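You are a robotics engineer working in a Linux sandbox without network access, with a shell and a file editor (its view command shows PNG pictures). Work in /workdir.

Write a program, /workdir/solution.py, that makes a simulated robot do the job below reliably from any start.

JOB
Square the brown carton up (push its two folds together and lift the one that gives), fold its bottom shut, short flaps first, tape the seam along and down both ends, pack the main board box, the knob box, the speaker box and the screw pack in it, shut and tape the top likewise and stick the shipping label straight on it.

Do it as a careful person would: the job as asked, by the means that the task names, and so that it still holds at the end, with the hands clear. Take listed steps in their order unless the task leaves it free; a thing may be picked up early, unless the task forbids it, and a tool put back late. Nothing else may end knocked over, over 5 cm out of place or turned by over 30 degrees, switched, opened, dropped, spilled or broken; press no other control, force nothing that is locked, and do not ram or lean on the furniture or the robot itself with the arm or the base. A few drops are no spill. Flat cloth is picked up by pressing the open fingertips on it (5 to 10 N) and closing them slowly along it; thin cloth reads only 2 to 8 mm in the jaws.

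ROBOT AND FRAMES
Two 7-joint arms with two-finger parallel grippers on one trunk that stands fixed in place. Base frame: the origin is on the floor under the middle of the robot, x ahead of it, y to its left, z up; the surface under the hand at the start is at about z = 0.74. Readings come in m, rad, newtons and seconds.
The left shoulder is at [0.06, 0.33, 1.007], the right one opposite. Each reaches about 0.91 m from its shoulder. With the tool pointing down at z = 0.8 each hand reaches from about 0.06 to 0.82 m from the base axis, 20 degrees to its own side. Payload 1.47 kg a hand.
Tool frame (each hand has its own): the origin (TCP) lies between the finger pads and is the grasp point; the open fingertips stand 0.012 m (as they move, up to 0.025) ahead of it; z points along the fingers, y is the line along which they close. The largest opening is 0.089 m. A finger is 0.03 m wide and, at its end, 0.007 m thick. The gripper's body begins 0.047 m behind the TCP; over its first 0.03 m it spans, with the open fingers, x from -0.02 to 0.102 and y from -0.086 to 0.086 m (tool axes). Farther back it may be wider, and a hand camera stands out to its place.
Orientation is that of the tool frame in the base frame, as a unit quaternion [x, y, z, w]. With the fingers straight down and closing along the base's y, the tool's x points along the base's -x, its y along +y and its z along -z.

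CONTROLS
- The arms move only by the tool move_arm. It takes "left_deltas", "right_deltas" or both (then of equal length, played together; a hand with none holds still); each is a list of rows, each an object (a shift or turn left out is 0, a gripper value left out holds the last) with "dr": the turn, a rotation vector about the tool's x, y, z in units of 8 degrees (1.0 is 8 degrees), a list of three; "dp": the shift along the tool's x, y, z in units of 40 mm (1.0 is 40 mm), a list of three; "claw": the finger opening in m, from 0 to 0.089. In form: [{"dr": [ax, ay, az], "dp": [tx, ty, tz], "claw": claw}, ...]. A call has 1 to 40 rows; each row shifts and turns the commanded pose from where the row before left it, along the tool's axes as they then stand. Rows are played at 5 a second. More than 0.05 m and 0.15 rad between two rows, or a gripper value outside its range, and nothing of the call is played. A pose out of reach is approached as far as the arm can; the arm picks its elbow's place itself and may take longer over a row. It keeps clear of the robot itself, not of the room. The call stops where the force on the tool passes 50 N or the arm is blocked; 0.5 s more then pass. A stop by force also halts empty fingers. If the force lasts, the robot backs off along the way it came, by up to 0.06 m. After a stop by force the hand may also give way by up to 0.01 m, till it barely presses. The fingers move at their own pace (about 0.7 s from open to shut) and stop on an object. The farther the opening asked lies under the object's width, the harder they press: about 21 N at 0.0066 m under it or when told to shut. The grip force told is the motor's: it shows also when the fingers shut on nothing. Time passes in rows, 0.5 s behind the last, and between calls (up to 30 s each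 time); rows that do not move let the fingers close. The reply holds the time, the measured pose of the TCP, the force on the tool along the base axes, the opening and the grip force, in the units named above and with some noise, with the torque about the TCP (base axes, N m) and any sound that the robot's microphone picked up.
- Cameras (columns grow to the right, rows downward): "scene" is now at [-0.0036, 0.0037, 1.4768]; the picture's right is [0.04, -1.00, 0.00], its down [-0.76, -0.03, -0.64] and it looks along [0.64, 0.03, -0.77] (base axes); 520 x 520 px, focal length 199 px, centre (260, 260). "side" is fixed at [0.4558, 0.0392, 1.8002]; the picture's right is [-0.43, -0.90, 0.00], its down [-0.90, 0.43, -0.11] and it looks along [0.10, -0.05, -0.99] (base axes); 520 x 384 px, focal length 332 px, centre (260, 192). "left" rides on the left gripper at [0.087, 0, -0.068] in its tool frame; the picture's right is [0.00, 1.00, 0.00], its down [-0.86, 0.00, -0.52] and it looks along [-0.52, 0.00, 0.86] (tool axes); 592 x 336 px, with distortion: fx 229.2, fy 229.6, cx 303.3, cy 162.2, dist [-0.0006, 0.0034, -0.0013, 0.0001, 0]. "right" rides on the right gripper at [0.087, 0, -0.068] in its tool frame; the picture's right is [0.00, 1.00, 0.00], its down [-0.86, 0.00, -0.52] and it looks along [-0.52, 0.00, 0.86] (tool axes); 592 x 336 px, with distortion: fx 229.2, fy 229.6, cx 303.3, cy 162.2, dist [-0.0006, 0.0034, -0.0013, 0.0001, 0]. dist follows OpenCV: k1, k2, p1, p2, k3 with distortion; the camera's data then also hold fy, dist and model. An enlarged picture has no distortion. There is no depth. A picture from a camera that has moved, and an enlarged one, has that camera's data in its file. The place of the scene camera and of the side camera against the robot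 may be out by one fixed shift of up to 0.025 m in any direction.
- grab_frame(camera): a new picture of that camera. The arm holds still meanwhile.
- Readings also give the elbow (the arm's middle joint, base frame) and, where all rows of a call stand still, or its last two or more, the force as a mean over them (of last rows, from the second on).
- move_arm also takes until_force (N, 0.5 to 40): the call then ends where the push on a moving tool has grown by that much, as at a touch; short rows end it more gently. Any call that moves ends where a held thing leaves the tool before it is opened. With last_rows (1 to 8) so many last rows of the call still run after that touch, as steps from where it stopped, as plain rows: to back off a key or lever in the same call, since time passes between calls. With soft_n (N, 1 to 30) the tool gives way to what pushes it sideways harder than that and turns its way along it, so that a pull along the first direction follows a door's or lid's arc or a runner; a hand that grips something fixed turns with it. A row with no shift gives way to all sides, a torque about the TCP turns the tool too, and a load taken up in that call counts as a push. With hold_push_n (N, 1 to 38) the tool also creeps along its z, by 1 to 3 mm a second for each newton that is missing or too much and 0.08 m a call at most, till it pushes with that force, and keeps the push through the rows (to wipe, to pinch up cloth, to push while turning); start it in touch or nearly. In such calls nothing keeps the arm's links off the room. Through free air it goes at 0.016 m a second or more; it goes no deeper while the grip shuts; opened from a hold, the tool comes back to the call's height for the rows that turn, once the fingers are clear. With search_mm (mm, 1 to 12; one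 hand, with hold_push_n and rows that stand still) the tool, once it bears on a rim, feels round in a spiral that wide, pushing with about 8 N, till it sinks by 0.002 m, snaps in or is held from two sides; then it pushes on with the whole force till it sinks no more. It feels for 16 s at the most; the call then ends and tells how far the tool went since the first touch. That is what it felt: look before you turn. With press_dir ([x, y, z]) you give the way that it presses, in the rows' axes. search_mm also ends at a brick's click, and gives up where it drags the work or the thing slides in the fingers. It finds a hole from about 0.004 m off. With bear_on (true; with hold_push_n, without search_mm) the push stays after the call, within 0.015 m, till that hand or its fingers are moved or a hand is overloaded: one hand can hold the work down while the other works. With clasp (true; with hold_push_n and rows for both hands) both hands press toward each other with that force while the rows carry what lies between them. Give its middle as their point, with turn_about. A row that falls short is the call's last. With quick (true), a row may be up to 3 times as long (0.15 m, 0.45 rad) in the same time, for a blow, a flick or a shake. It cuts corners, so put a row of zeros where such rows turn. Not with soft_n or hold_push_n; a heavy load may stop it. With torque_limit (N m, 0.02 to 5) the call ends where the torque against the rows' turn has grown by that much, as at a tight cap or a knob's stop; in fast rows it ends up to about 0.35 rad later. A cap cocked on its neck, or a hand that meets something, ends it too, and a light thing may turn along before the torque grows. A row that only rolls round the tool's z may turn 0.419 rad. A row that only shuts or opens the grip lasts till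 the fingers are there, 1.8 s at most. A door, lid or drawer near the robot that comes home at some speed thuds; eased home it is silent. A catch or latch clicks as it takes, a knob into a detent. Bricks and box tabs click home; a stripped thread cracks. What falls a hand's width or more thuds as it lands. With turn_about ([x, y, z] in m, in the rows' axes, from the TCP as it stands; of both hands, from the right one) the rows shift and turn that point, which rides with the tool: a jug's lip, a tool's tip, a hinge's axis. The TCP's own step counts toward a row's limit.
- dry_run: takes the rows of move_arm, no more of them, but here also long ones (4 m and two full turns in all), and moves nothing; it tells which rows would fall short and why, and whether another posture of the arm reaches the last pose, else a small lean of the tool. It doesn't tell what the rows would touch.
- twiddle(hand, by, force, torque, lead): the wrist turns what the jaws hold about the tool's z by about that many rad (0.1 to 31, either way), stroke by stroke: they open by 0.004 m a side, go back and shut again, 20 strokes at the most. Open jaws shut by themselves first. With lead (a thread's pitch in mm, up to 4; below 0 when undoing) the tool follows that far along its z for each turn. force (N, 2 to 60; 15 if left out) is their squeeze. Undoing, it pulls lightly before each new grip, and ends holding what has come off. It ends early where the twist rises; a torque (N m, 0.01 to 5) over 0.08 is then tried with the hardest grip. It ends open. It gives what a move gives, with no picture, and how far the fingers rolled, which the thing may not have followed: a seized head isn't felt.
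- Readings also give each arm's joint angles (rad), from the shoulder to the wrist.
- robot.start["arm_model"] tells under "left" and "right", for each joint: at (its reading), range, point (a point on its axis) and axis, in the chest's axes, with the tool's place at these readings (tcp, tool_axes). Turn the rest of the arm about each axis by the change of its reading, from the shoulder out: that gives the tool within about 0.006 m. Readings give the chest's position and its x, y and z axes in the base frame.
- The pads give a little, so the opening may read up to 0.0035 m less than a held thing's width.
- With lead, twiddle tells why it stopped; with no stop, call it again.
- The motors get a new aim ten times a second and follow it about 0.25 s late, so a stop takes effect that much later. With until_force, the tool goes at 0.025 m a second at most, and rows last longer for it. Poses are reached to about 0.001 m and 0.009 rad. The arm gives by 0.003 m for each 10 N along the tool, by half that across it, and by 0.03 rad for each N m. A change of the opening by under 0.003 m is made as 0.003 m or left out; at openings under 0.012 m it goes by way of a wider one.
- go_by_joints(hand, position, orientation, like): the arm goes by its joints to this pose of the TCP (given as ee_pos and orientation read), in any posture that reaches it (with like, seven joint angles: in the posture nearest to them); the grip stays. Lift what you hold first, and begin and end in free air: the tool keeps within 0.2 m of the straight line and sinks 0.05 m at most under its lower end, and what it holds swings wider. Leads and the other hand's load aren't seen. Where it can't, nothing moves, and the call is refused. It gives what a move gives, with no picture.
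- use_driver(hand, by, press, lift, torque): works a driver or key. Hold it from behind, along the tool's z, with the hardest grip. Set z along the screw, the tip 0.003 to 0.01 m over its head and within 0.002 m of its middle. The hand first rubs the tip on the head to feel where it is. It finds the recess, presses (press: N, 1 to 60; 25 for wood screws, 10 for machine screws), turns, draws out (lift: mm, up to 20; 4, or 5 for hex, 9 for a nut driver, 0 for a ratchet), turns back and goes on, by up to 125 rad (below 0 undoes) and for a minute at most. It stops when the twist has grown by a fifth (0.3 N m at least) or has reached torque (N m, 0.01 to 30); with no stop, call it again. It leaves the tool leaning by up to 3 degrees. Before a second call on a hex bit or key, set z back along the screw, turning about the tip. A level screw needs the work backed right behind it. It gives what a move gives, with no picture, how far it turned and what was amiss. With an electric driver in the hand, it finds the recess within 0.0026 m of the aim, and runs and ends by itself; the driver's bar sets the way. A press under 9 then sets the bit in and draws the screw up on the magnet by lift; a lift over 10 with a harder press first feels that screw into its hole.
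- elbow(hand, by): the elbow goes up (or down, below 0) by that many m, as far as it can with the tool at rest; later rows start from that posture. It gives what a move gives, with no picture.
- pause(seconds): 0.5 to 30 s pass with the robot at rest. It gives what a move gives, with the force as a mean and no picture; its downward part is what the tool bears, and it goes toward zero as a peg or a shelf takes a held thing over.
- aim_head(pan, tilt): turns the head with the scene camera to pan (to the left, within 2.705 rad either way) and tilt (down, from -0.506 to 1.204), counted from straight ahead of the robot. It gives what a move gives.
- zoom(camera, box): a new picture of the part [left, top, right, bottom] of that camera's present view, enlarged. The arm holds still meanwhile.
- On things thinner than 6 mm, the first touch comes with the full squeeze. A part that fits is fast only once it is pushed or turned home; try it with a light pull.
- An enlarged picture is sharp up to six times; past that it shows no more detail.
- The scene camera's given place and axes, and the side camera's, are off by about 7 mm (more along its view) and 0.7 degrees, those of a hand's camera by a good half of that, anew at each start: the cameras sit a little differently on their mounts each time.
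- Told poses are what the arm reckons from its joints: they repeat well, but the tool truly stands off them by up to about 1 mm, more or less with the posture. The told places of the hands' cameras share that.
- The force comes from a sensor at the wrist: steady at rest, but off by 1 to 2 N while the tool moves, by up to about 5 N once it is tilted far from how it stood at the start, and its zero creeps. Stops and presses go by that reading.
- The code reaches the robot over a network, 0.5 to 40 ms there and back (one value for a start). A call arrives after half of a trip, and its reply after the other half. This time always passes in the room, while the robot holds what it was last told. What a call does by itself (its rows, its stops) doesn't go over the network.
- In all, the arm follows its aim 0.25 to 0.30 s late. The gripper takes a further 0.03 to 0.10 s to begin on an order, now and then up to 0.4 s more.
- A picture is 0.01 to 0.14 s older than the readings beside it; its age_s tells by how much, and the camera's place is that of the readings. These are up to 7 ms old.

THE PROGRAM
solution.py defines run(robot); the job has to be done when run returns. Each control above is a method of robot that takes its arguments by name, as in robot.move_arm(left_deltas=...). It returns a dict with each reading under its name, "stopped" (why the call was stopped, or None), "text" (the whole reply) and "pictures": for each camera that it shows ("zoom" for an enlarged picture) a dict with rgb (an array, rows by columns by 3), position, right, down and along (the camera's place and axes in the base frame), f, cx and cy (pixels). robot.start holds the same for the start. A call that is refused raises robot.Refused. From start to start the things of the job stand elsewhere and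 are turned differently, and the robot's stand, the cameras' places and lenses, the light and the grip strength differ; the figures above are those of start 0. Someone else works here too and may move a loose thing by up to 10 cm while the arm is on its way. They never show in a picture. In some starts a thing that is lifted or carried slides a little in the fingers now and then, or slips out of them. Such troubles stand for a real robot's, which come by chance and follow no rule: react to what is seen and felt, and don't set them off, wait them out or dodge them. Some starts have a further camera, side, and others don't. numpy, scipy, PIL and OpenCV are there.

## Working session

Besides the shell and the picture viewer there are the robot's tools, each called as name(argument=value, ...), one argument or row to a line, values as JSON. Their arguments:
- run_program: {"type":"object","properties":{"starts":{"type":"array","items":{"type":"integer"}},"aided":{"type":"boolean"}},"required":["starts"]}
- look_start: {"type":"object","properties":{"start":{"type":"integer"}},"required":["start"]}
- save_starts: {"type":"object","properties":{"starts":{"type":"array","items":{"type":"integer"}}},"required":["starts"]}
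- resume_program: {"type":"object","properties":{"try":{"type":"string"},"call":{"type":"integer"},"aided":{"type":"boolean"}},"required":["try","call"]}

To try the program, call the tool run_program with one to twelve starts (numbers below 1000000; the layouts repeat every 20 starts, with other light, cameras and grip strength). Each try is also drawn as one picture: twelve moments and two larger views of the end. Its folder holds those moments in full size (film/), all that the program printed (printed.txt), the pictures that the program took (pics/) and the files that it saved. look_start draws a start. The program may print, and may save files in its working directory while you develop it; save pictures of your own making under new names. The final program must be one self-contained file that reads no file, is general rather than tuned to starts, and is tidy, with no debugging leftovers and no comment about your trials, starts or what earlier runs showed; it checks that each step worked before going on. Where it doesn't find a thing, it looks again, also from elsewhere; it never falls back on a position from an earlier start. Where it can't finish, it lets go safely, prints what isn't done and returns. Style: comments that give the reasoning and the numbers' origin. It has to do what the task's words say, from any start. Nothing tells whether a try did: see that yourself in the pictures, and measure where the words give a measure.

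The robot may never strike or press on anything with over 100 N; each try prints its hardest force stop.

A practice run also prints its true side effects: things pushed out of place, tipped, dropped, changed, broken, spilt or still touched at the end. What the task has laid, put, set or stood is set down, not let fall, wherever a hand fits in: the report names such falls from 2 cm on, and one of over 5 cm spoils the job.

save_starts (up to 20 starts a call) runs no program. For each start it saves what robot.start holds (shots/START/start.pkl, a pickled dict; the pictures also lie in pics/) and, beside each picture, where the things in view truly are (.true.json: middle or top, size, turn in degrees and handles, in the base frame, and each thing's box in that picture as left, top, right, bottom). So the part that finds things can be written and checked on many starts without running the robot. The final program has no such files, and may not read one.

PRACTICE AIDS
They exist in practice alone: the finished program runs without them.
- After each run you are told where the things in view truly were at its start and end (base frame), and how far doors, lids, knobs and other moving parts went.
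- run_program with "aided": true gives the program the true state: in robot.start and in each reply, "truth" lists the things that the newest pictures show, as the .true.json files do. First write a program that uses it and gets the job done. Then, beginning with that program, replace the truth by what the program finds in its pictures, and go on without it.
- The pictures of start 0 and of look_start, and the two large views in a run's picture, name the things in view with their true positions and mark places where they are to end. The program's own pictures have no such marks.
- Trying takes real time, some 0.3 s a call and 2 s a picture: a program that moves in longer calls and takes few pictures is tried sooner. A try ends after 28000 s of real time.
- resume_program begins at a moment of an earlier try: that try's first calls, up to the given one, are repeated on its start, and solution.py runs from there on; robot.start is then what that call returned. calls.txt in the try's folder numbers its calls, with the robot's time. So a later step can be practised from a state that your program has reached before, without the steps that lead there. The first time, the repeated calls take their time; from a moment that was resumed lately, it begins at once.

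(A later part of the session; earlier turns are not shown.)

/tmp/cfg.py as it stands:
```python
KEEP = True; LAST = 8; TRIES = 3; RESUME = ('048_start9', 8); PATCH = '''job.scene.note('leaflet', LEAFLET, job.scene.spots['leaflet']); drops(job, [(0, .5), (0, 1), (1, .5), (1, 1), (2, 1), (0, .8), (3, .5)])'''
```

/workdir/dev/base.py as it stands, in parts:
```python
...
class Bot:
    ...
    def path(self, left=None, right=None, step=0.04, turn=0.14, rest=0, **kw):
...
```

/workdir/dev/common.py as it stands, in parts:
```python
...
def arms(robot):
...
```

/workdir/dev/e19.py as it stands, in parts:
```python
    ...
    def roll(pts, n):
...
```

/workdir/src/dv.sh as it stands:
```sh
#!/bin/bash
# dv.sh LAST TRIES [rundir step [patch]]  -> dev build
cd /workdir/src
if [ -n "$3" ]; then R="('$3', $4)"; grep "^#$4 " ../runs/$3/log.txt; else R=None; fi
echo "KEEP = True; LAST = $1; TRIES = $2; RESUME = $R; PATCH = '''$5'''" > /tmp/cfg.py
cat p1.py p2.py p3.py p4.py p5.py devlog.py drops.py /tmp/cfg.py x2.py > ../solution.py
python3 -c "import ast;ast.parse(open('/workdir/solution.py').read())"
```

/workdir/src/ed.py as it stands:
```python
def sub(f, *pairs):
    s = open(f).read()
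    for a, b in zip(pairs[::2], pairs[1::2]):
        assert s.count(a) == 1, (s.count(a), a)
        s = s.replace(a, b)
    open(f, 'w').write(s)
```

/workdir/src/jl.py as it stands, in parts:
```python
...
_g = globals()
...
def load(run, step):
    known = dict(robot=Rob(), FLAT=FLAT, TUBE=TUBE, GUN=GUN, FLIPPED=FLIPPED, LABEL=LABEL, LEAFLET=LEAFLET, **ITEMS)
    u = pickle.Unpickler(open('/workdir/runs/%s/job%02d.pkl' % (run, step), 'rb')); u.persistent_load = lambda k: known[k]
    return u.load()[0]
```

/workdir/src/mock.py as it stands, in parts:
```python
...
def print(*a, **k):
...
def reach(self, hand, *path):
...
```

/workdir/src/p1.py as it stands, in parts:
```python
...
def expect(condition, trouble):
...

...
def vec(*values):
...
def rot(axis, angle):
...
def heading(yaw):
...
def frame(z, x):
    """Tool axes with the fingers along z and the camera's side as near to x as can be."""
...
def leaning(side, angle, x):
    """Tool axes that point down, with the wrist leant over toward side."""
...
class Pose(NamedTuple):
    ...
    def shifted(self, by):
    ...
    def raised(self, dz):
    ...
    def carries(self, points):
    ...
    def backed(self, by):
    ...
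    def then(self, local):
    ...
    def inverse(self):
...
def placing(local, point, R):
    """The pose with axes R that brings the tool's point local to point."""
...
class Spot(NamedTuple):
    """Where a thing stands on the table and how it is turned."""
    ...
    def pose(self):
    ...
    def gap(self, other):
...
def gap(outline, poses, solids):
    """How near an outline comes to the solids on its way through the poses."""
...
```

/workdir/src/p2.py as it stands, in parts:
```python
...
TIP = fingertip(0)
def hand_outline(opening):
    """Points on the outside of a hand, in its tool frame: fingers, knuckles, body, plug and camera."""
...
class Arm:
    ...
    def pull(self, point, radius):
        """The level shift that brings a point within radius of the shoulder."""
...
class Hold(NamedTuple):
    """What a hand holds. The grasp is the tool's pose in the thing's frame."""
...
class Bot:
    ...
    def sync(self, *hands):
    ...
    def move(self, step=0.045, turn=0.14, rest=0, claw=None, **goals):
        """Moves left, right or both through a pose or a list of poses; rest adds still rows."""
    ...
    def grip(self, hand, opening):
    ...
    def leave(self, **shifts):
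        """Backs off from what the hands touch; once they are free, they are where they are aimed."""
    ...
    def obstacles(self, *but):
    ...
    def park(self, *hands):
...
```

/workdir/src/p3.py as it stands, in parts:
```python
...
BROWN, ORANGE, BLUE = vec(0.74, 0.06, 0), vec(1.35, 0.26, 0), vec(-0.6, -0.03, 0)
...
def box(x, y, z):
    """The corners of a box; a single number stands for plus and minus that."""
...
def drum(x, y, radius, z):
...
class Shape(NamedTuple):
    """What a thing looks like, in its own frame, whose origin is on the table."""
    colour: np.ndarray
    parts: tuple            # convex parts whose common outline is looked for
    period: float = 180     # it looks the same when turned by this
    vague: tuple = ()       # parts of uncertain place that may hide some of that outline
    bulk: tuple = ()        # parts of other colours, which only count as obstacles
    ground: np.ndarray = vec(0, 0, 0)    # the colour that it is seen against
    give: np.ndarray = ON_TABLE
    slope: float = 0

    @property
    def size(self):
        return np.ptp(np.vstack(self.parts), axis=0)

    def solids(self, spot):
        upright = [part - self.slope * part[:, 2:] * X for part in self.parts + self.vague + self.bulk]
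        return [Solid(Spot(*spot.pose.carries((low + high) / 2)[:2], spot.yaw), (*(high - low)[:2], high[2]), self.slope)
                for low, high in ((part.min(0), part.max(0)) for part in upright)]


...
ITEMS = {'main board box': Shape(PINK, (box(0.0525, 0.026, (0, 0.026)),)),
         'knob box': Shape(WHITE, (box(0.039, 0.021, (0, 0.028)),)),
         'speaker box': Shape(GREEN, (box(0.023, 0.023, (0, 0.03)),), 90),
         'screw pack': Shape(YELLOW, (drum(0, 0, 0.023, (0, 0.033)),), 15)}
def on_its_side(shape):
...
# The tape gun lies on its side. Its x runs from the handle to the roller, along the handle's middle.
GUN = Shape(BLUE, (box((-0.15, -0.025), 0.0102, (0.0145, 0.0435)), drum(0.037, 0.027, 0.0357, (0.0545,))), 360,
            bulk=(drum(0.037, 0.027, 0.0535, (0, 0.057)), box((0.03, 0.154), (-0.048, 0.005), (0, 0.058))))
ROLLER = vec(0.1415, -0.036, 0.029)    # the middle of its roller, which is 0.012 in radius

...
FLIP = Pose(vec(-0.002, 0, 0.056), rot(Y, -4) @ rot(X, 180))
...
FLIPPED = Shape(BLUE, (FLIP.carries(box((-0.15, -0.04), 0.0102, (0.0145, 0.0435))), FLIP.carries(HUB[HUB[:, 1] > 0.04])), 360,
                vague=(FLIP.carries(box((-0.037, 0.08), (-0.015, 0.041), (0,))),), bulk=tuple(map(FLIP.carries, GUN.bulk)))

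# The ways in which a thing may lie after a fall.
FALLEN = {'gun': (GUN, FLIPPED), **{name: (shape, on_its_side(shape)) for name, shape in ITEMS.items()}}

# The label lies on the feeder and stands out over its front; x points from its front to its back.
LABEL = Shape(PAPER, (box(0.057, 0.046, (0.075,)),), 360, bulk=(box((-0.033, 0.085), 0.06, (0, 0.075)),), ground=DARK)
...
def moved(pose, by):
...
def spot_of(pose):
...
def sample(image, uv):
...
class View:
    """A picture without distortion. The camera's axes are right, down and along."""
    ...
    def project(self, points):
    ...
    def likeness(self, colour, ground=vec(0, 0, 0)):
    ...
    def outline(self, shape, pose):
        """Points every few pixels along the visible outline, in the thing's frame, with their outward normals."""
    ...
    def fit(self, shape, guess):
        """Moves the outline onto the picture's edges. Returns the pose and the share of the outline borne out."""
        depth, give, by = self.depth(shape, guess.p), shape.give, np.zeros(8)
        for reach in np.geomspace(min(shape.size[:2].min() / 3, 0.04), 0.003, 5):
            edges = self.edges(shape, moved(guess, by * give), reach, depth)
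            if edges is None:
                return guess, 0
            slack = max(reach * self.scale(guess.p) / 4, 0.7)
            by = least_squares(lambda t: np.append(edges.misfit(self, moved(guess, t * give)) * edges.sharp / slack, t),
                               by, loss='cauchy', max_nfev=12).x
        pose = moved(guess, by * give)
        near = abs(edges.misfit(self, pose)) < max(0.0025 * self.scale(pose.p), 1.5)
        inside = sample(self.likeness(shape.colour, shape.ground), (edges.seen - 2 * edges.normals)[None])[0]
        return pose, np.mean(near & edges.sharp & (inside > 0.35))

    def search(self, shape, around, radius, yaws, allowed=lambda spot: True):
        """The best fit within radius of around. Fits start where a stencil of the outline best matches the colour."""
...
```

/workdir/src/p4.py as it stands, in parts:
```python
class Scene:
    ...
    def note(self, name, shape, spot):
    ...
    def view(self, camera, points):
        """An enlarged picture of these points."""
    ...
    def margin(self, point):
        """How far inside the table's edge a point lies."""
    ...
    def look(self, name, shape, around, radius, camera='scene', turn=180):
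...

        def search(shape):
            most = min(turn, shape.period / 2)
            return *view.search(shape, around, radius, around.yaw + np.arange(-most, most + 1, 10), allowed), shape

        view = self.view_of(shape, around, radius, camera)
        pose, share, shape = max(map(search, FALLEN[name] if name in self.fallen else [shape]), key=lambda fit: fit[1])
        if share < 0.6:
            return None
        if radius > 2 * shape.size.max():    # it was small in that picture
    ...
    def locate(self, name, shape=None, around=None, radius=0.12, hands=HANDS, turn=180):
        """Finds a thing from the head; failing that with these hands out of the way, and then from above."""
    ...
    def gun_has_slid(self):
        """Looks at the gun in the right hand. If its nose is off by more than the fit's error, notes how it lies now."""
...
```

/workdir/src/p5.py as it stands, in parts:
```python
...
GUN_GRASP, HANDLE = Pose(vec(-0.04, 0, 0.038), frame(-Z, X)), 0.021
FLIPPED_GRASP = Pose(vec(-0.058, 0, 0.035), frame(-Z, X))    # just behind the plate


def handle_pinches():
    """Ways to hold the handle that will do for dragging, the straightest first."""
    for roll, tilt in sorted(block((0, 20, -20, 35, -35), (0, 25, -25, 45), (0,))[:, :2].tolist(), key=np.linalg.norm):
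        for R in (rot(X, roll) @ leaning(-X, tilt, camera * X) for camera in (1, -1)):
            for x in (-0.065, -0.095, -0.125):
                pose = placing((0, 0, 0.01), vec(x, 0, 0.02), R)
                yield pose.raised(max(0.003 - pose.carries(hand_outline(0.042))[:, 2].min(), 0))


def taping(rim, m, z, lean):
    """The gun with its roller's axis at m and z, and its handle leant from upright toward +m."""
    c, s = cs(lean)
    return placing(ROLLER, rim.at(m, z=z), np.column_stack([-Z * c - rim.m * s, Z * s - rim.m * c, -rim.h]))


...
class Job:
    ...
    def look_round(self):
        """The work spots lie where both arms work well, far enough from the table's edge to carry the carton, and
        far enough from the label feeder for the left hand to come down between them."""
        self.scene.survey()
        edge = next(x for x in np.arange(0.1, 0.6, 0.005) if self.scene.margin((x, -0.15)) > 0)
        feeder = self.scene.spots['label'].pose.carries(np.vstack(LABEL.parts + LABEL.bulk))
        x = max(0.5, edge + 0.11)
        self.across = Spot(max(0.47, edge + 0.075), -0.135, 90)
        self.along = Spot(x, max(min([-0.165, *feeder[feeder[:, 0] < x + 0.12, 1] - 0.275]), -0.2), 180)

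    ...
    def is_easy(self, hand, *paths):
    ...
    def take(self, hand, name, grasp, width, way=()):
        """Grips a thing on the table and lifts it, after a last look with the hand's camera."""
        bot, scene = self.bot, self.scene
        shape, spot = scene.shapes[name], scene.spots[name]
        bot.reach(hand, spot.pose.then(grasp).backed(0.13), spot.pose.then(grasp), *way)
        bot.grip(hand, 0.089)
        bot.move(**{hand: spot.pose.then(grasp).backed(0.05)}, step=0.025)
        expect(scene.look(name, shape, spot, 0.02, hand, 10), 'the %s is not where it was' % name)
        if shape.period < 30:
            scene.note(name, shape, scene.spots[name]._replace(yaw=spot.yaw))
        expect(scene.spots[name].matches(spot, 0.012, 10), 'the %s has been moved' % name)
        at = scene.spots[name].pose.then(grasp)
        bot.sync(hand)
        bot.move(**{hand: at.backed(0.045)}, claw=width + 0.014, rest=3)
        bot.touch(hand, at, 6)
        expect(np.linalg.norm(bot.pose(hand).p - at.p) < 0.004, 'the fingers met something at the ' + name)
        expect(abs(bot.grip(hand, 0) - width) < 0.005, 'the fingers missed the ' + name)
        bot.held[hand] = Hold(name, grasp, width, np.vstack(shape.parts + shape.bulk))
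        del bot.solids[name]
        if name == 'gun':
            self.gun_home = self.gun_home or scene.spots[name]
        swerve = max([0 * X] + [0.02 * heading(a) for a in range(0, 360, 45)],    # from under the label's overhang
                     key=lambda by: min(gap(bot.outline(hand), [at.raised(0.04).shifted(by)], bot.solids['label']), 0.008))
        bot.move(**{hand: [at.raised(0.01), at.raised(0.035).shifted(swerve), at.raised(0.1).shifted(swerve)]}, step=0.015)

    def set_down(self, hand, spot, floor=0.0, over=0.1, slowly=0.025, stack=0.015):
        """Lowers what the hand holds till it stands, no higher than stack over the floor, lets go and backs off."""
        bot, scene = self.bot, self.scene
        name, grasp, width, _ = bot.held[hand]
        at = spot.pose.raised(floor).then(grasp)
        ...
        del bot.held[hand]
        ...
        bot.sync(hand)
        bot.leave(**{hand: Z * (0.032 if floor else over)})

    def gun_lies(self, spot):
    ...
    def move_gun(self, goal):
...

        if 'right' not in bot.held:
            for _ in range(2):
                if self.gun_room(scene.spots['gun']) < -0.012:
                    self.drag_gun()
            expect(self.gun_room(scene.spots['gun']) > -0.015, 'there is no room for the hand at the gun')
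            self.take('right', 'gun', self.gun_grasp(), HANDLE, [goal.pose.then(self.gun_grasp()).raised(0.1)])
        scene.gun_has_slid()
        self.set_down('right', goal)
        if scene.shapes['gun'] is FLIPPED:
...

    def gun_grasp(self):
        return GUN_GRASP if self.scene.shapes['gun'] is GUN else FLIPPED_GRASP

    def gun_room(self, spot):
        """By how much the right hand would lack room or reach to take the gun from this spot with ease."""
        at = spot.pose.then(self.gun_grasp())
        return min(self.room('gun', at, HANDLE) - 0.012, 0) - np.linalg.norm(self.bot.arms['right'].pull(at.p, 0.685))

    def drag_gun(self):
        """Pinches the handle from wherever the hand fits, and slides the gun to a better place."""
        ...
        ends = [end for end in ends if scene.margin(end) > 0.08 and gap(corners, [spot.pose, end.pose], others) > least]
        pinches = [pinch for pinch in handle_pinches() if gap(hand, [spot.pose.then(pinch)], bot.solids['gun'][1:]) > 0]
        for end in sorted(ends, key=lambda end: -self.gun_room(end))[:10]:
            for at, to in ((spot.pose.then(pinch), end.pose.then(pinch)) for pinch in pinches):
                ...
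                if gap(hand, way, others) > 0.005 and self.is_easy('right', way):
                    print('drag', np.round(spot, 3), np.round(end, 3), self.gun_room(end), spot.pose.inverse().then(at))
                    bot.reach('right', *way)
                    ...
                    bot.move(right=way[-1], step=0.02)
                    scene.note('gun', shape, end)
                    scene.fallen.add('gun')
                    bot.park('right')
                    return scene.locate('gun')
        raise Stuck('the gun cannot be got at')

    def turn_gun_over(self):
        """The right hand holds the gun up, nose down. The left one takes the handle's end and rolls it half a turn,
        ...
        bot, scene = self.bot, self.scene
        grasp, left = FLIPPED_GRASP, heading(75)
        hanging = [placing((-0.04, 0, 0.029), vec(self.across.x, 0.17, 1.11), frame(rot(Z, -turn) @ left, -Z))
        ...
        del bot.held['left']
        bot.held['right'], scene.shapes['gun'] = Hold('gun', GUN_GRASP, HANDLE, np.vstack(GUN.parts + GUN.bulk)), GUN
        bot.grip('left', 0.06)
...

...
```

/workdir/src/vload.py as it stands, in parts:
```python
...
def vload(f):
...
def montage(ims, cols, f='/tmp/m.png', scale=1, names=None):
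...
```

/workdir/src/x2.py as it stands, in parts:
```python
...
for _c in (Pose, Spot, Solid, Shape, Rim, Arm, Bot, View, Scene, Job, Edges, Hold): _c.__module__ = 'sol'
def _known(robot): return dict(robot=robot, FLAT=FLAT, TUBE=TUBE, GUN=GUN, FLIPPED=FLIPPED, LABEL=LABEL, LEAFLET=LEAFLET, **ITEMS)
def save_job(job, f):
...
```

View /tmp/m.png

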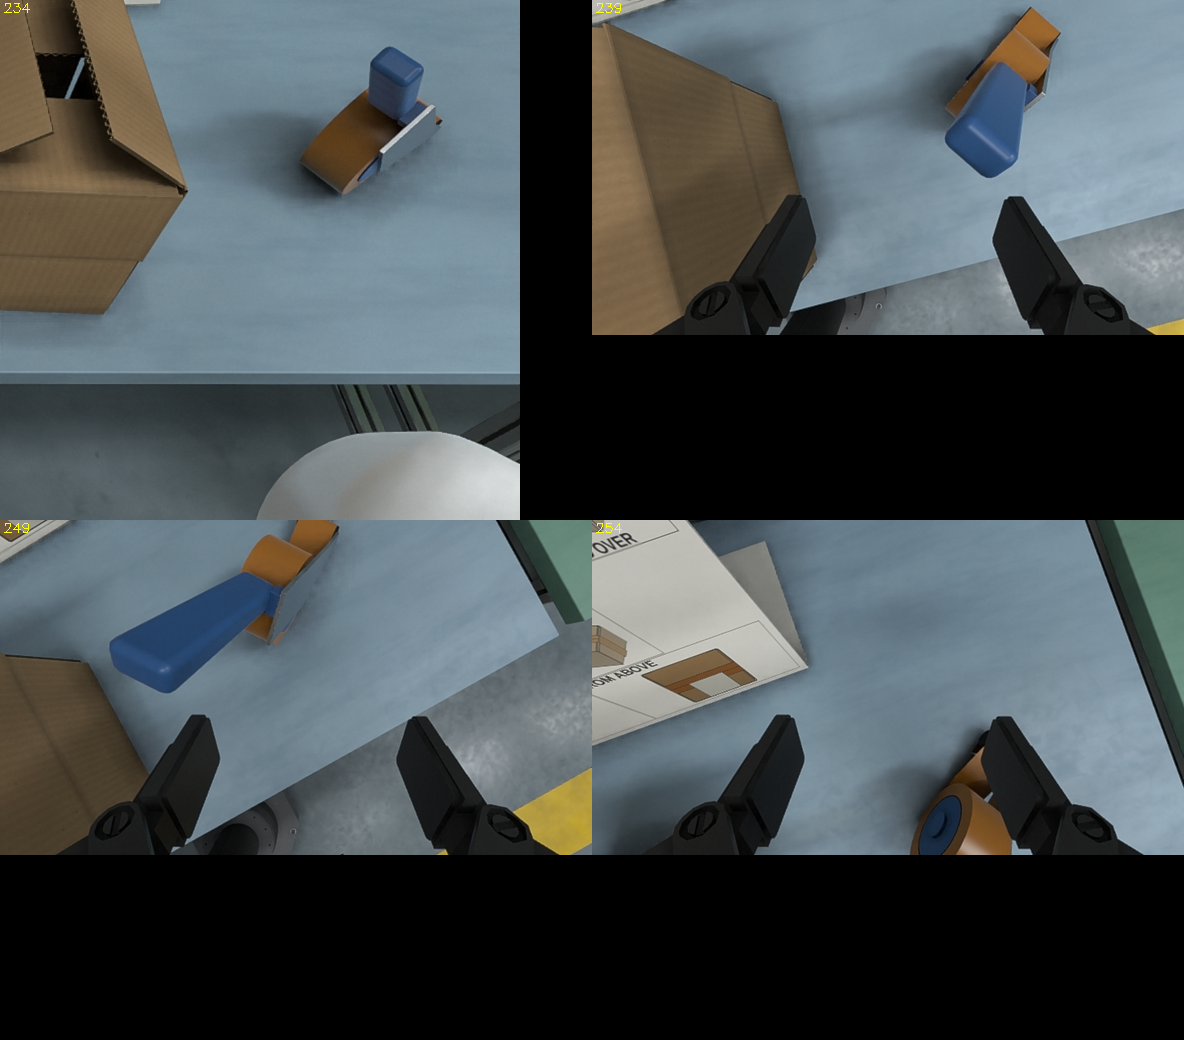

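```bash
cd /workdir/src; python3 - <<'E'
from ed import sub
sub('p3.py', '''    slope: float = 0

''', '''    slope: float = 0
    rest: Pose = Pose(0 * X, np.eye(3))    # for a thing that has tumbled, where its usual frame is
    taped: tuple = ()       # points on it that have to be the colour of tape

''', '''GUN = Shape(BLUE, (box((-0.15, -0.025), 0.0102, (0.0145, 0.0435)), drum(0.037, 0.027, 0.0357, (0.0545,))), 360,
''', '''GUN = Shape(BLUE, (box((-0.15, -0.025), 0.0102, (0.0145, 0.0435)), drum(0.037, 0.027, 0.0357, (0.0545,))), 360,
''', '''bulk=tuple(map(FLIP.carries, GUN.bulk)))

''', '''bulk=tuple(map(FLIP.carries, GUN.bulk)),
                rest=FLIP)


def on_edge(roll, pitch, height):
    """The gun with its roll upright, and the roll's middle so high over the origin."""
    rest = placing((0.037, 0.027, 0.029), Z * height, rot(Y, pitch) @ rot(X, roll))
    return Shape(BLUE, (rest.carries(GUN.parts[0]),), 360, bulk=tuple(map(rest.carries, GUN.bulk)), rest=rest,
                 taped=tuple(Z * height + 0.0535 * rot(Y, angle) @ Z for angle in range(-40, 41, 10)))


''', '''# The ways in which a thing may lie after a fall.
FALLEN = {'gun': (GUN, FLIPPED), **{name: (shape, on_its_side(shape)) for name, shape in ITEMS.items()}}
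''', '''# The ways in which a thing may lie after a fall. On edge, the gun rests on any two of its roll, roller and handle.
FALLEN = {'gun': (GUN, FLIPPED, on_edge(-90, 50, 0.0535), on_edge(-90, -21, 0.0535), on_edge(90, -7, 0.0615)),
          **{name: (shape, on_its_side(shape)) for name, shape in ITEMS.items()}}
''', '''        pose = moved(guess, by * give)
        near =''', '''        pose = moved(guess, by * give)
        if shape.taped and sample(self.likeness(ORANGE), self.project(pose.carries([shape.taped]))).mean() < 0.4:
            return pose, 0
        near =''')
E
cat > /tmp/t.py <<'E'
import sys; sys.path.insert(0,'/workdir/src')
from vload import *
from jl import *
import time
job = load('052_start9', 71); sc = job.scene
for run, n, around in [('052_start9', 234, None), ('052_start9', 235, None), ('052_start9', 239, None), ('052_start9', 249, (.45,-.55)), ('052_start9', 164, None), ('052_start9', 168, (.5,-.47)), ('052_start9', 212, (.57,-.46)), ('049_start9', 178, (.63,-.27)), ('049_start9', 185, (.76,-.4))]:
    d = vload('/workdir/runs/%s/v%03d.pkl' % (run, n)); v = View(d['pic']); v.camera = moved(v.told, sc.mounts[d['camera']]); v.colours -= sc.tints[d['camera']]
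    a = Spot(*around, 0) if around else sc.spots['gun']; t = time.time(); res = []
    for sh in FALLEN['gun']:
        p, s = v.search(sh, a, 0.25, np.arange(-180, 180, 10))
        s2 = 0
        if p is not None: p, s2 = v.search(sh, spot_of(p), 0.12, np.arange(-180, 180, 10))
        res.append('%.2f>%.2f %s' % (s, s2, np.round(spot_of(p), 2) if s2 > .5 else ''))
    print(run, n, d['camera'], ' | '.join(res), '%.1fs' % (time.time() - t))
E
python3 /tmp/t.py
```

```text
052_start9 234 scene 0.22>0.20  | 0.34>0.34  | 0.37>0.37  | 0.00>0.00  | 0.00>0.00  5.9s
052_start9 235 scene 0.22>0.23  | 0.38>0.41  | 0.43>0.43  | 0.00>0.00  | 0.00>0.00  5.8s
052_start9 239 right 0.25>0.27  | 0.23>0.22  | 0.41>0.84 [  0.54  -0.56 -56.41] | 0.00>0.00  | 0.00>0.00  5.4s
052_start9 249 right 0.27>0.28  | 0.31>0.41  | 0.81>0.83 [  0.55  -0.56 -55.57] | 0.43>0.43  | 0.45>0.43  7.7s
052_start9 164 scene 0.98>0.98 [ 0.49 -0.47 -4.68] | 0.53>0.53 [  0.33  -0.45 172.43] | 0.00>0.00  | 0.53>0.54 [ 0.53 -0.43 12.93] | 0.00>0.00  7.0s
052_start9 168 right 1.00>1.00 [ 0.49 -0.47 -4.8 ] | 0.42>0.42  | 0.00>0.00  | 0.46>0.46  | 0.46>0.46  6.7s
052_start9 212 right 1.00>1.00 [ 0.57 -0.46 -2.48] | 0.40>0.39  | 0.00>0.00  | 0.46>0.46  | 0.00>0.00  5.5s
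049_start9 178 right 0.36>0.36  | 0.97>0.98 [  0.76  -0.4  -98.54] | 0.00>0.00  | 0.00>0.00  | 0.58>0.58 [ 0.8  -0.19 80.65] 5.7s
049_start9 185 right 0.38>0.39  | 1.00>1.00 [  0.76  -0.4  -98.66] | 0.18>0.00  | 0.20>0.30  | 0.00>0.00  7.0s
```

```bash
cd /workdir/src; cat > /tmp/t.py <<'E'
import sys; sys.path.insert(0,'/workdir/src')
from vload import *
from jl import *
job = load('052_start9', 71); sc = job.scene; ims=[]
for n in (234, 239, 249):
    d = vload('/workdir/runs/052_start9/v%03d.pkl' % n); v = View(d['pic']); v.camera = moved(v.told, sc.mounts[d['camera']]); v.colours -= sc.tints[d['camera']]
    for pitch in (44, 47, 50, 53):
        sh = on_edge(-90, pitch, .0535); p, s = v.fit(sh, Spot(.545,-.56,-56).pose); print(n, pitch, np.round(spot_of(p),3), round(s,2))
    sh = on_edge(-90, 50, .0535); p, s = v.fit(sh, Spot(.545,-.56,-56).pose)
    im = d['pic']['rgb'].copy()
    for u in v.project(p.carries(v.outline(sh, p)[0])): cv2.circle(im, tuple(np.int32(u)), 1, (255,0,0), -1)
    for u in v.project(p.carries(sh.bulk[0])): cv2.circle(im, tuple(np.int32(u)), 1, (0,255,0), -1)
    ims.append(im[:260, 200:500] if n!=249 else im[:260, 80:380])
montage(ims, 3, scale=1.4)
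E
python3 /tmp/t.py
```

```text
234 44 [  0.535  -0.573 -61.43 ] 0
234 47 [  0.551  -0.574 -55.828] 0
234 50 [  0.532  -0.567 -62.145] 0
234 53 [  0.54   -0.565 -61.589] 0
239 44 [  0.544  -0.562 -54.467] 0.28
239 47 [  0.547  -0.568 -55.689] 0.66
239 50 [  0.545  -0.564 -56.413] 0.83
239 53 [  0.542  -0.56  -56.581] 0.53
249 44 [  0.548  -0.575 -61.614] 0.76
249 47 [  0.548  -0.57  -58.096] 0.88
249 50 [  0.546  -0.564 -55.404] 0.82
249 53 [  0.544  -0.558 -52.562] 0.7
```

View /tmp/m.png

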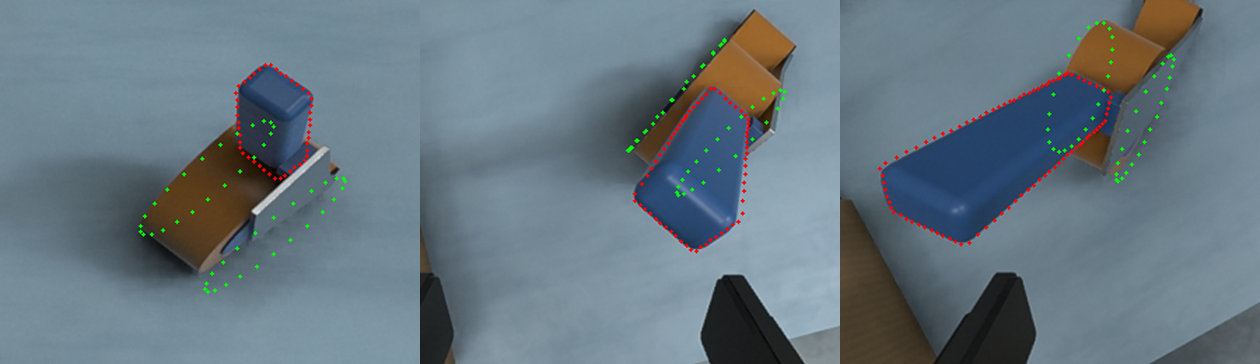

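```bash
cd /workdir/src; python3 - <<'E'
from ed import sub
sub('p3.py', '''    taped: tuple = ()       # points on it that have to be the colour of tape
''', '', '''rest=rest,
                 taped=tuple(Z * height + 0.0535 * rot(Y, angle) @ Z for angle in range(-40, 41, 10)))
''', '''rest=rest)
''', '''        if shape.taped and sample(self.likeness(ORANGE), self.project(pose.carries([shape.taped]))).mean() < 0.4:
            return pose, 0
''', '', 'on_edge(-90, 50, 0.0535), on_edge(-90, -21, 0.0535)', 'on_edge(-90, 49, 0.0535), on_edge(-90, -22, 0.0535)',
'''    @property
    def size(self):
        return np.ptp(np.vstack(self.parts), axis=0)
''', '''    @property
    def size(self):
        return np.ptp(np.vstack(self.parts), axis=0)

    @property
    def corners(self):
        return np.vstack(self.parts + self.bulk)
''')
sub('p4.py', '''        def search(shape):
            most = min(turn, shape.period / 2)
            return *view.search(shape, around, radius, around.yaw + np.arange(-most, most + 1, 10), allowed), shape
''', '''        def search(shape):
            most = min(turn, shape.period / 2)
            yaws = around.yaw + np.arange(-most, most + 1, 10)
            pose, share = view.search(shape, around, radius, yaws, allowed)
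            if name in self.fallen and 0 < share < 0.8 and radius > 0.1:    # a tall thing looks different from there
                pose, share = view.search(shape, spot_of(pose), 0.1, yaws, allowed)
            return pose, share, shape
''')
s = open('p5.py').read()
s = s.replace('np.vstack(shape.parts + shape.bulk)', 'shape.corners').replace('np.vstack(GUN.parts + GUN.bulk)', 'GUN.corners').replace('np.vstack(LABEL.parts + LABEL.bulk)', 'LABEL.corners')
open('p5.py', 'w').write(s)
sub('p5.py', '''def handle_pinches():
''', '''def handle_pinches(shape):
''', '''                pose = placing((0, 0, 0.01), vec(x, 0, 0.02), R)
''', '''                pose = placing((0, 0, 0.01), shape.rest.carries((x, 0, 0.029)), R)
''', '''def taping(rim, m, z, lean):
''', '''def toppling(shape):
    """For a gun on edge: the way of closed fingers that push the top of its roll past the balance, toward its plate,
    and the gun's outline after that."""
    push = -shape.rest.R[:, 2]
    start, end = (placing((0.015, 0, TIP), push * far + Z * 0.088, leaning(-push, 15, push)) for far in (-0.05, 0.035))
    fallen = (shape.corners - push * 0.029) @ rot(np.cross(Z, push), 90).T + push * 0.029
    return [start.raised(0.12), start, end, start.raised(0.05)], fallen


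def taping(rim, m, z, lean):
''', '''        if 'right' not in bot.held:
            for _ in range(2):
                if self.gun_room(scene.spots['gun']) < -0.012:
                    self.drag_gun()
            expect(self.gun_room(scene.spots['gun']) > -0.015, 'there is no room for the hand at the gun')
            self.take('right', 'gun', self.gun_grasp(), HANDLE, [goal.pose.then(self.gun_grasp()).raised(0.1)])
        scene.gun_has_slid()
''', '''        for _ in range(5):
            if 'right' in bot.held:
                break
            grasp = gun_grasp(scene.shapes['gun'])
            if self.gun_lack(scene.spots['gun']) > 0.012:
                self.drag_gun()
            elif not grasp:
                self.topple_gun()
            else:
                self.take('right', 'gun', grasp, HANDLE, [goal.pose.then(grasp).raised(0.1)])
        expect('right' in bot.held, 'the gun cannot be taken')
        scene.gun_has_slid()
''', '''    def gun_grasp(self):
        return GUN_GRASP if self.scene.shapes['gun'] is GUN else FLIPPED_GRASP

    def gun_room(self, spot):
        """By how much the right hand would lack room or reach to take the gun from this spot with ease."""
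        at = spot.pose.then(self.gun_grasp())
        return min(self.room('gun', at, HANDLE) - 0.012, 0) - np.linalg.norm(self.bot.arms['right'].pull(at.p, 0.685))
''', '''    def gun_lack(self, spot):
        """How much room and reach the right hand would lack to deal with the gun at this spot with ease."""
        shape, others = self.scene.shapes['gun'], self.bot.obstacles('gun')
        if gun_grasp(shape):
            at = spot.pose.then(gun_grasp(shape))
            room = self.room('gun', at, HANDLE)
        else:
            way, fallen = toppling(shape)
            at = spot.pose.then(way[1])
            room = min(gap(hand_outline(0), map(spot.pose.then, way), others), gap(fallen, [spot.pose], others) - 0.01,
                       self.scene.margin(spot.pose.carries(fallen.mean(0))) - 0.05)
        return max(0.012 - room, 0) + np.linalg.norm(self.bot.arms['right'].pull(at.p, 0.685))

    def topple_gun(self):
        bot, scene = self.bot, self.scene
        way, fallen = toppling(scene.shapes['gun'])
        pose = scene.spots['gun'].pose
        way = [pose.then(local) for local in way]
        bot.reach('right', *way)
        bot.grip('right', 0)
        bot.move(right=way[1], step=0.02)
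        bot.move(right=way[2], step=0.005)
        bot.move(right=way[3], step=0.02)
        self.refind_gun(spot_of(pose.shifted(pose.R @ fallen.mean(0) * (1, 1, 0))))

    def refind_gun(self, spot):
        self.scene.note('gun', self.scene.shapes['gun'], spot)
        self.scene.fallen.add('gun')
        self.bot.park('right')
        self.scene.locate('gun')
''', "for pinch in handle_pinches() if", "for pinch in handle_pinches(shape) if",
"key=lambda end: -self.gun_room(end))[:10]", "key=self.gun_lack)[:10]", "self.gun_room(end), spot", "self.gun_lack(end), spot",
'''                    scene.note('gun', shape, end)
                    scene.fallen.add('gun')
                    bot.park('right')
                    return scene.locate('gun')
''', '''                    return self.refind_gun(end)
''', '''FLIPPED_GRASP = Pose(vec(-0.058, 0, 0.035), frame(-Z, X))    # just behind the plate

''', '''FLIPPED_GRASP = Pose(vec(-0.058, 0, 0.035), frame(-Z, X))    # just behind the plate


def gun_grasp(shape):
    return GUN_GRASP if shape is GUN else FLIPPED_GRASP if shape is FLIPPED else None

''')
E
sed -i "s/def _known(robot): return dict(/def _known(robot): return dict(E1=FALLEN['gun'][2], E2=FALLEN['gun'][3], E3=FALLEN['gun'][4], /" x2.py
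sed -i "s/known = dict(robot=Rob(), /known = dict(robot=Rob(), E1=FALLEN['gun'][2], E2=FALLEN['gun'][3], E3=FALLEN['gun'][4], /" jl.py
grep -n "def move_gun" -A22 p5.py; sed -n '/def drag_gun/,/cannot be got/p' p5.py
```

```text
235:    def move_gun(self, goal):
236-        bot, scene = self.bot, self.scene
237-
238-        for _ in range(5):
239-            if 'right' in bot.held:
240-                break
241-            grasp = gun_grasp(scene.shapes['gun'])
242-            if self.gun_lack(scene.spots['gun']) > 0.012:
243-                self.drag_gun()
244-            elif not grasp:
245-                self.topple_gun()
246-            else:
247-                self.take('right', 'gun', grasp, HANDLE, [goal.pose.then(grasp).raised(0.1)])
248-        expect('right' in bot.held, 'the gun cannot be taken')
249-        scene.gun_has_slid()
250-        self.set_down('right', goal)
251-        if scene.shapes['gun'] is FLIPPED:
252-            self.turn_gun_over()
253-            self.set_down('right', goal)
254-        bot.park('right')
255-        expect(self.gun_lies(goal), 'the gun does not lie where it should')
256-
257-    def gun_lack(self, spot):
    def drag_gun(self):
        """Pinches the handle from wherever the hand fits, and slides the gun to a better place."""
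        bot, scene = self.bot, self.scene
        shape, spot, others = scene.shapes['gun'], scene.spots['gun'], bot.obstacles('gun')
        corners, hand = shape.corners, hand_outline(0.042)
        least = min(gap(corners, [spot.pose], others) - 0.002, 0.01)
        ends = [Spot(*(spot.pose.p + heading(a) * far)[:2], spot.yaw + turn)
                for far in (0.04, 0.08, 0.12, 0.18) for turn in (0, 30, -30) for a in range(0, 360, 30)]
        ends = [end for end in ends if scene.margin(end) > 0.08 and gap(corners, [spot.pose, end.pose], others) > least]
        pinches = [pinch for pinch in handle_pinches(shape) if gap(hand, [spot.pose.then(pinch)], bot.solids['gun'][1:]) > 0]
        for end in sorted(ends, key=self.gun_lack)[:10]:
            for at, to in ((spot.pose.then(pinch), end.pose.then(pinch)) for pinch in pinches):
                way = [at.backed(0.1), at, to, to.backed(0.1)]
                if gap(hand, way, others) > 0.005 and self.is_easy('right', way):
                    print('drag', np.round(spot, 3), np.round(end, 3), self.gun_lack(end), spot.pose.inverse().then(at))
                    bot.reach('right', *way)
                    bot.move(right=at.backed(0.05), claw=0.042, rest=3)
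                    bot.touch('right', at, 6)
                    bot.grip('right', 0)
                    bot.move(right=to, step=0.01, turn=0.06)
                    bot.grip('right', 0.042)
                    bot.sync('right')
                    bot.move(right=way[-1], step=0.02)
                    return self.refind_gun(end)
        raise Stuck('the gun cannot be got at')
```

```bash
cd /workdir/src; python3 - <<'E'
from ed import sub
sub('p5.py', '''        bot, scene = self.bot, self.scene

        for _ in range(5):
''', '''        bot, scene = self.bot, self.scene
        for _ in range(5):
''')
E
./dv.sh 8 3 048_start9 8 "job.scene.note('leaflet', LEAFLET, job.scene.spots['leaflet']); drops(job, [(0, 1), (1, .5), (1, 1), (2, 1), (0, .8), (3, .5), (0, .9), (1, .2)])"
```

```text
#8 tape the bottom: call 137 t=266 cpu=30
```

resume_program(
  try="048_start9",
  call=137,
  aided=true,
)

```text
start 9: the program ran to its end; ended at 750 s after 186 calls; force stops 0; side effects: none; picture: runs/053_start9/film.png
truly, at the start (base frame, m): brown carton middle [0.461, -0.155, 0.742], turned -74.0 degrees; main board box middle [0.414, 0.068, 0.753], turned -162.0 degrees; brown carton inside top [0.42, -0.167, 0.833], turned -74.0 degrees; knob box middle [0.395, 0.207, 0.754], turned 44.0 degrees; speaker box middle [0.507, 0.119, 0.755], turned 10.0 degrees; screw pack middle [0.62, 0.224, 0.756], turned 134.0 degrees; shipping label middle [0.644, 0.073, 0.815], turned -115.0 degrees; brown carton left bottom flap middle [0.367, -0.156, 0.749], turned to 0.0 degrees (shut 90.0, open 0.0); brown carton front bottom flap middle [0.371, -0.181, 0.742], turned to 0.0 degrees (shut 90.0, open 0.0); brown carton left wall middle [0.454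, -0.131, 0.749], turned to 2.0 degrees (shut 90.0, open 0.0); brown carton back bottom flap middle [0.42, -0.354, 0.752], turned to 0.0 degrees (shut 90.0, open 0.0); brown carton back wall middle [0.511, -0.328, 0.752], turned to 178.0 degrees (shut 90.0, open 0.0); brown carton left top flap middle [0.54, -0.106, 0.749], turned to 0.0 degrees (shut 90.0, open 0.0); label feeder middle [0.668, 0.062, 0.777], turned -115.0 degrees; brown carton front top flap middle [0.551, -0.129, 0.742], turned to 0.0 degrees (shut 90.0, open 0.0); brown carton back top flap middle [0.601, -0.302, 0.752], turned to 0.0 degrees (shut 90.0, open 0.0)
truly, at the end (base frame, m): brown carton middle [0.499, -0.295, 0.879], turned 0.0 degrees; main board box middle [0.414, 0.068, 0.753], turned -162.0 degrees; brown carton inside top [0.5, -0.203, 0.921], turned 0.0 degrees; knob box middle [0.395, 0.207, 0.754], turned 44.0 degrees; speaker box middle [0.507, 0.119, 0.755], turned 10.0 degrees; screw pack middle [0.62, 0.224, 0.756], turned 134.0 degrees; shipping label middle [0.644, 0.073, 0.815], turned -115.0 degrees; brown carton front bottom flap middle [0.499, -0.259, 0.955], turned to 52.3 degrees (shut 90.0, open 0.0); brown carton left bottom flap middle [0.432, -0.204, 0.924], turned to 88.9 degrees (shut 90.0, open 0.0); brown carton left wall middle [0.386, -0.202, 0.879], turned to 87.9 degrees (shut 90.0, open 0.0); brown carton back bottom flap middle [0.506, -0.148, 0.955], turned to 53.2 degrees (shut 90.0, open 0.0); brown carton front top flap middle [0.499, -0.294, 0.785], turned to 0.7 degrees (shut 90.0, open 0.0); brown carton right bottom flap middle [0.574, -0.202, 0.924], turned to 89.0 degrees (shut 90.0, open 0.0); brown carton left top flap middle [0.386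, -0.202, 0.789], turned to -0.0 degrees (shut 90.0, open 0.0); blue tape gun middle [0.514, -0.736, 0.786], turned -72.0 degrees
truly, parts that move: brown carton left bottom flap turns from 90 (shut) to 0 (open) degrees: 0 at the start, 0 to 88.9 on the way, 88.9 at the end; brown carton front bottom flap turns from 90 (shut) to 0 (open) degrees: 0 at the start, 0 to 52.3 on the way, 52.3 at the end; brown carton left wall turns from 90 (shut) to 0 (open) degrees: 2 at the start, 2 to 87.9 on the way, 87.9 at the end; brown carton back bottom flap turns from 90 (shut) to 0 (open) degrees: 0 at the start, 0 to 53.2 on the way, 53.2 at the end; brown carton back wall turns from 90 (shut) to 0 (open) degrees: 178 at the start, 92.1 to 178 on the way, 92.1 at the end; brown carton left top flap turns from 90 (shut) to 0 (open) degrees: 0 at the start, 0 to 0 on the way, -0 at the end; brown carton front top flap turns from 90 (shut) to 0 (open) degrees: 0 at the start, 0 to 0.7 on the way, 0.7 at the end; brown carton back top flap turns from 90 (shut) to 0 (open) degrees: 0 at the start, 0 to 1.4 on the way, 1.4 at the end
```

```bash
cd /workdir/src; grep -v -E "held|look [0-9]+ carton|joints" ../runs/053_start9/log.txt | cut -c1-170 | head -48
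```

```text
#50 drop 0 1 call 137
  look 139 gun scene [ 0.586 -0.524 18.3  ] 0.97  
  look 145 gun right [ 0.588 -0.523 18.107] 0.77 err -1.7 -1.5 -0.9 
#70 fell call 163 ([0.511, -0.523, 0.786], 37.0, 90)
  look 164 gun scene [ 0.533 -0.502 36.915] 0.86 err 11.6 34.8 -0.1 
  look 170 gun right [ 0.543 -0.498 35.751] 0.54 err 22.0 39.0 -1.2 
  look 170 gun right [ 0.543 -0.498 35.751] 0.54 err 22.0 39.0 -1.2 
  look 178 gun scene [ 0.563 -0.553 18.986] 0.86 err 20.9 28.1 -0.0 
  look 184 gun right [ 0.576 -0.551 17.56 ] 0.71 err 33.3 29.6 -1.4 
  look 184 gun right [ 0.576 -0.551 17.56 ] 0.71 err 33.3 29.6 -1.4 
  look 192 gun scene [ 0.578 -0.611  1.056] 0.93 err 29.2 17.9 0.1 
  look 198 gun right [ 0.585 -0.612 -0.081] 0.52 err 36.3 17.5 -1.1 
  look 198 gun right [ 0.585 -0.612 -0.081] 0.52 err 36.3 17.5 -1.1 
  look 206 gun scene [  0.573  -0.673 -17.309] 0.97 err 33.9 6.1 0.7 
  look 212 gun right [  0.583  -0.676 -18.956] 0.52 err 44.1 2.9 -1.0 
  look 212 gun right [  0.583  -0.676 -18.956] 0.52 err 44.1 2.9 -1.0 
  look 220 gun scene [  0.549  -0.727 -34.791] 0.90 err 33.9 -5.4 0.2 
  look 226 gun right [  0.554  -0.729 -36.551] 0.51 err 38.8 -7.3 -1.6 
  look 226 gun right [  0.554  -0.729 -36.551] 0.51 err 38.8 -7.3 -1.6 
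  look 234 gun scene [  0.494  -0.754 -53.226] 0.68 err 16.5 3.0 0.8 
  look 240 gun right [  0.512  -0.776 -55.099] 0.62 err 34.4 -19.2 -1.1 
  look 240 gun right [  0.512  -0.776 -55.099] 0.62 err 34.4 -19.2 -1.1 
TROUBLE call 241 the gun cannot be taken attempt/<lambda>/put_gun/move_gun/expect ([0.491, -0.747, 0.786], -54.0, 90)
  look 246 gun scene [  0.494  -0.754 -53.145] 0.70 err 16.6 3.0 0.9 
  look 253 gun scene [  0.47   -0.804 -66.801] 0.92  
  look 257 gun right [  0.474  -0.795 -66.239] 0.92 err 29.5 -17.0 -1.2 
  look 265 gun scene [  0.524  -0.771 -48.61 ] 0.91 err 29.7 -15.7 -0.6 
  look 271 gun right [  0.531  -0.771 -48.78 ] 0.57 err 37.0 -15.2 -0.8 
  look 271 gun right [  0.531  -0.771 -48.78 ] 0.57 err 37.0 -15.2 -0.8 
  look 279 gun scene [  0.48   -0.81  -67.145] 0.86  
  look 283 gun right [  0.487  -0.806 -66.259] 0.92 err 27.6 -20.3 -1.3 
  look 291 gun scene [  0.54   -0.804 -71.519] 0.80  
  look 297 gun right [  0.545  -0.803 -72.081] 0.84 err 26.8 -26.1 -1.1 
  look 297 gun right [  0.545  -0.803 -72.081] 0.84 err 26.8 -26.1 -1.1 
drag [  0.545  -0.803 -72.081] [  0.525  -0.768 -72.081] 0.0 Pose(p=array([-0.1603,  0.    ,  0.0278]), R=array([[ 1., -0.,  0.],
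       [ 0., -1.,  0.],
       [ 0.,  0., -1.]]))
  look 307 gun scene [  0.519  -0.77  -72.838] 0.89 err 21.0 -28.7 -0.8 
  look 313 gun right [  0.525  -0.769 -72.51 ] 0.66 err 27.3 -27.8 -0.5 
  look 313 gun right [  0.525  -0.769 -72.51 ] 0.66 err 27.3 -27.8 -0.5 
TROUBLE call 314 the gun cannot be taken attempt/<lambda>/put_gun/move_gun/expect ([0.514, -0.736, 0.786], -72.0, 90)
  look 319 gun scene [  0.507  -0.774 -76.826] 0.72 err 9.4 -33.1 -4.8 
TROUBLE call 319 the right hand does not reach that far attempt/<lambda>/put_gun/move_gun/topple_gun/reach/transit/expect ([0.514, -0.736, 0.786], -72.0, 90)
END call 323 t=750 cpu=188 ([0.499, -0.295, 0.879], 0.0, 90) bbf=53.2 fbf=52.3 ftf=0.7 lbf=88.9 ltf=-0.0 lw=87.9 rbf=89.0
```

```bash
cd /workdir/src; python3 - <<'E'
import re
from ed import sub
s = open('p5.py').read()
def cut(a, b):
    global s
    i = s.index(a); j = s.index(b, i); s = s[:i] + s[j:]
cut('def toppling(shape):', 'def taping(')
cut('    def move_gun(self, goal):', '    def drag_gun(self):')
cut('FLIPPED_GRASP = Pose', 'def handle_pinches')
s = s.replace('def handle_pinches', '''

def gun_grasp(shape):
    """The grasp for the gun as it lies, and its width there. Plate up, it is held behind the plate; on edge, by its roll."""
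    if shape is GUN or shape is FLIPPED:
        return GUN_GRASP if shape is GUN else Pose(vec(-0.058, 0, 0.035), frame(-Z, X)), HANDLE
    up = Y if shape.rest.R[2, 1] > 0 else -heading(78)
    return shape.rest.then(Pose(ROLL + 0.032 * up, frame(-up, X))), 0.055


def handle_pinches''')
s = s.replace('    def drag_gun(self):', '''    def move_gun(self, goal):
        """Lays the gun down at goal, plate down, however it lies now."""
        bot, scene = self.bot, self.scene
        for _ in range(4):
            if 'right' in bot.held:
                break
            shape, spot = scene.shapes['gun'], scene.spots['gun']
            grasp, width = gun_grasp(shape)
            if self.gun_lack(spot) > 0.012:
                self.drag_gun()
            elif width > HANDLE:
                self.lay_gun_flat(goal)
            else:
                self.take('right', 'gun', grasp, width, [goal.pose.then(grasp).raised(0.1)])
        expect('right' in bot.held, 'the gun cannot be taken')
        scene.gun_has_slid()
        self.set_down('right', goal)
        if scene.shapes['gun'] is FLIPPED:
            self.turn_gun_over()
            self.set_down('right', goal)
        bot.park('right')
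        expect(self.gun_lies(goal), 'the gun does not lie where it should')

    def gun_lack(self, spot):
        """How much room and reach the right hand would lack to take the gun from this spot with ease."""
        grasp, width = gun_grasp(self.scene.shapes['gun'])
        at = spot.pose.then(grasp)
        return max(0.012 - self.room('gun', at, width), 0) + np.linalg.norm(self.bot.arms['right'].pull(at.backed(0.2).p, 0.685))

    def refind_gun(self, spot):
        self.scene.note('gun', self.scene.shapes['gun'], spot)
        self.scene.fallen.add('gun')
        self.bot.park('right')
        self.scene.locate('gun')

    def lay_gun_flat(self, near):
        """Lifts a gun that stands on edge, and lets it go well past its balance, so that it sinks onto its plate."""
        bot, scene = self.bot, self.scene
        rest, (grasp, width) = scene.shapes['gun'].rest, gun_grasp(scene.shapes['gun'])
        R = rot(X, math.copysign(42, rest.R[2, 1]))
        tilted = Pose(-Z * (GUN.corners @ R.T)[:, 2].min(), R)
        at, laid = scene.spots['gun'].pose.then(grasp), tilted.then(rest.inverse()).then(grasp)
        spots = (Spot(near.x, near.y - dy, near.yaw + turn) for dy in (0, 0.05, 0.1) for turn in (0, -45, 45, -90, 90))
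        spot = next((s for s in spots if scene.margin(s) > 0.08 and gap(GUN.corners, [s.pose], bot.obstacles('gun')) > 0.02
                     and self.room('gun', s.pose.then(laid), width) > 0.015 and self.is_easy('right', [s.pose.then(laid)])), None)
        expect(spot, 'there is no room to lay the gun down')
        bot.reach('right', at.backed(0.13), at, at.raised(0.1), spot.pose.then(laid).raised(0.1), spot.pose.then(laid))
        self.lift('right', 'gun', grasp, width, 0.089)
        bot.held['right'], scene.shapes['gun'] = Hold('gun', laid, width, tilted.carries(GUN.corners)), GUN
        scene.fallen.add('gun')
        self.set_down('right', spot)
        self.refind_gun(spot)

    def drag_gun(self):''')
open('p5.py', 'w').write(s)
sub('p5.py', "grasp, left = FLIPPED_GRASP, heading(75)", "grasp, left = gun_grasp(FLIPPED)[0], heading(75)",
'''        at = scene.spots[name].pose.then(grasp)
        bot.sync(hand)
        bot.move(**{hand: at.backed(0.045)}, claw=width + 0.014, rest=3)
''', '''        self.lift(hand, name, grasp, width, width + 0.014)

    def lift(self, hand, name, grasp, width, opening):
        bot, scene = self.bot, self.scene
        at = scene.spots[name].pose.then(grasp)
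        bot.sync(hand)
        bot.move(**{hand: at.backed(0.045)}, claw=opening, rest=3)
''', "Hold(name, grasp, width, shape.corners)", "Hold(name, grasp, width, scene.shapes[name].corners)",
"bot.leave(**{hand: Z * (0.032 if floor else over)})", "bot.leave(**{hand: Z * 0.032 if floor else -over * at.R[:, 2]})")
sub('p3.py', "rest = placing((0.037, 0.027, 0.029), Z", "rest = placing(ROLL, Z",
"ROLLER = vec(0.1415, -0.036, 0.029)    # the middle of its roller, which is 0.012 in radius",
"ROLL, ROLLER = vec(0.037, 0.027, 0.029), vec(0.1415, -0.036, 0.029)    # their middles; the roller is 0.012 in radius")
E
./dv.sh 8 3 048_start9 8 "job.scene.note('leaflet', LEAFLET, job.scene.spots['leaflet']); drops(job, [(0, 1), (1, .5), (1, 1), (2, 1), (0, .8), (3, .5), (0, .9), (1, .2)])"
```

```text
#8 tape the bottom: call 137 t=266 cpu=30
```

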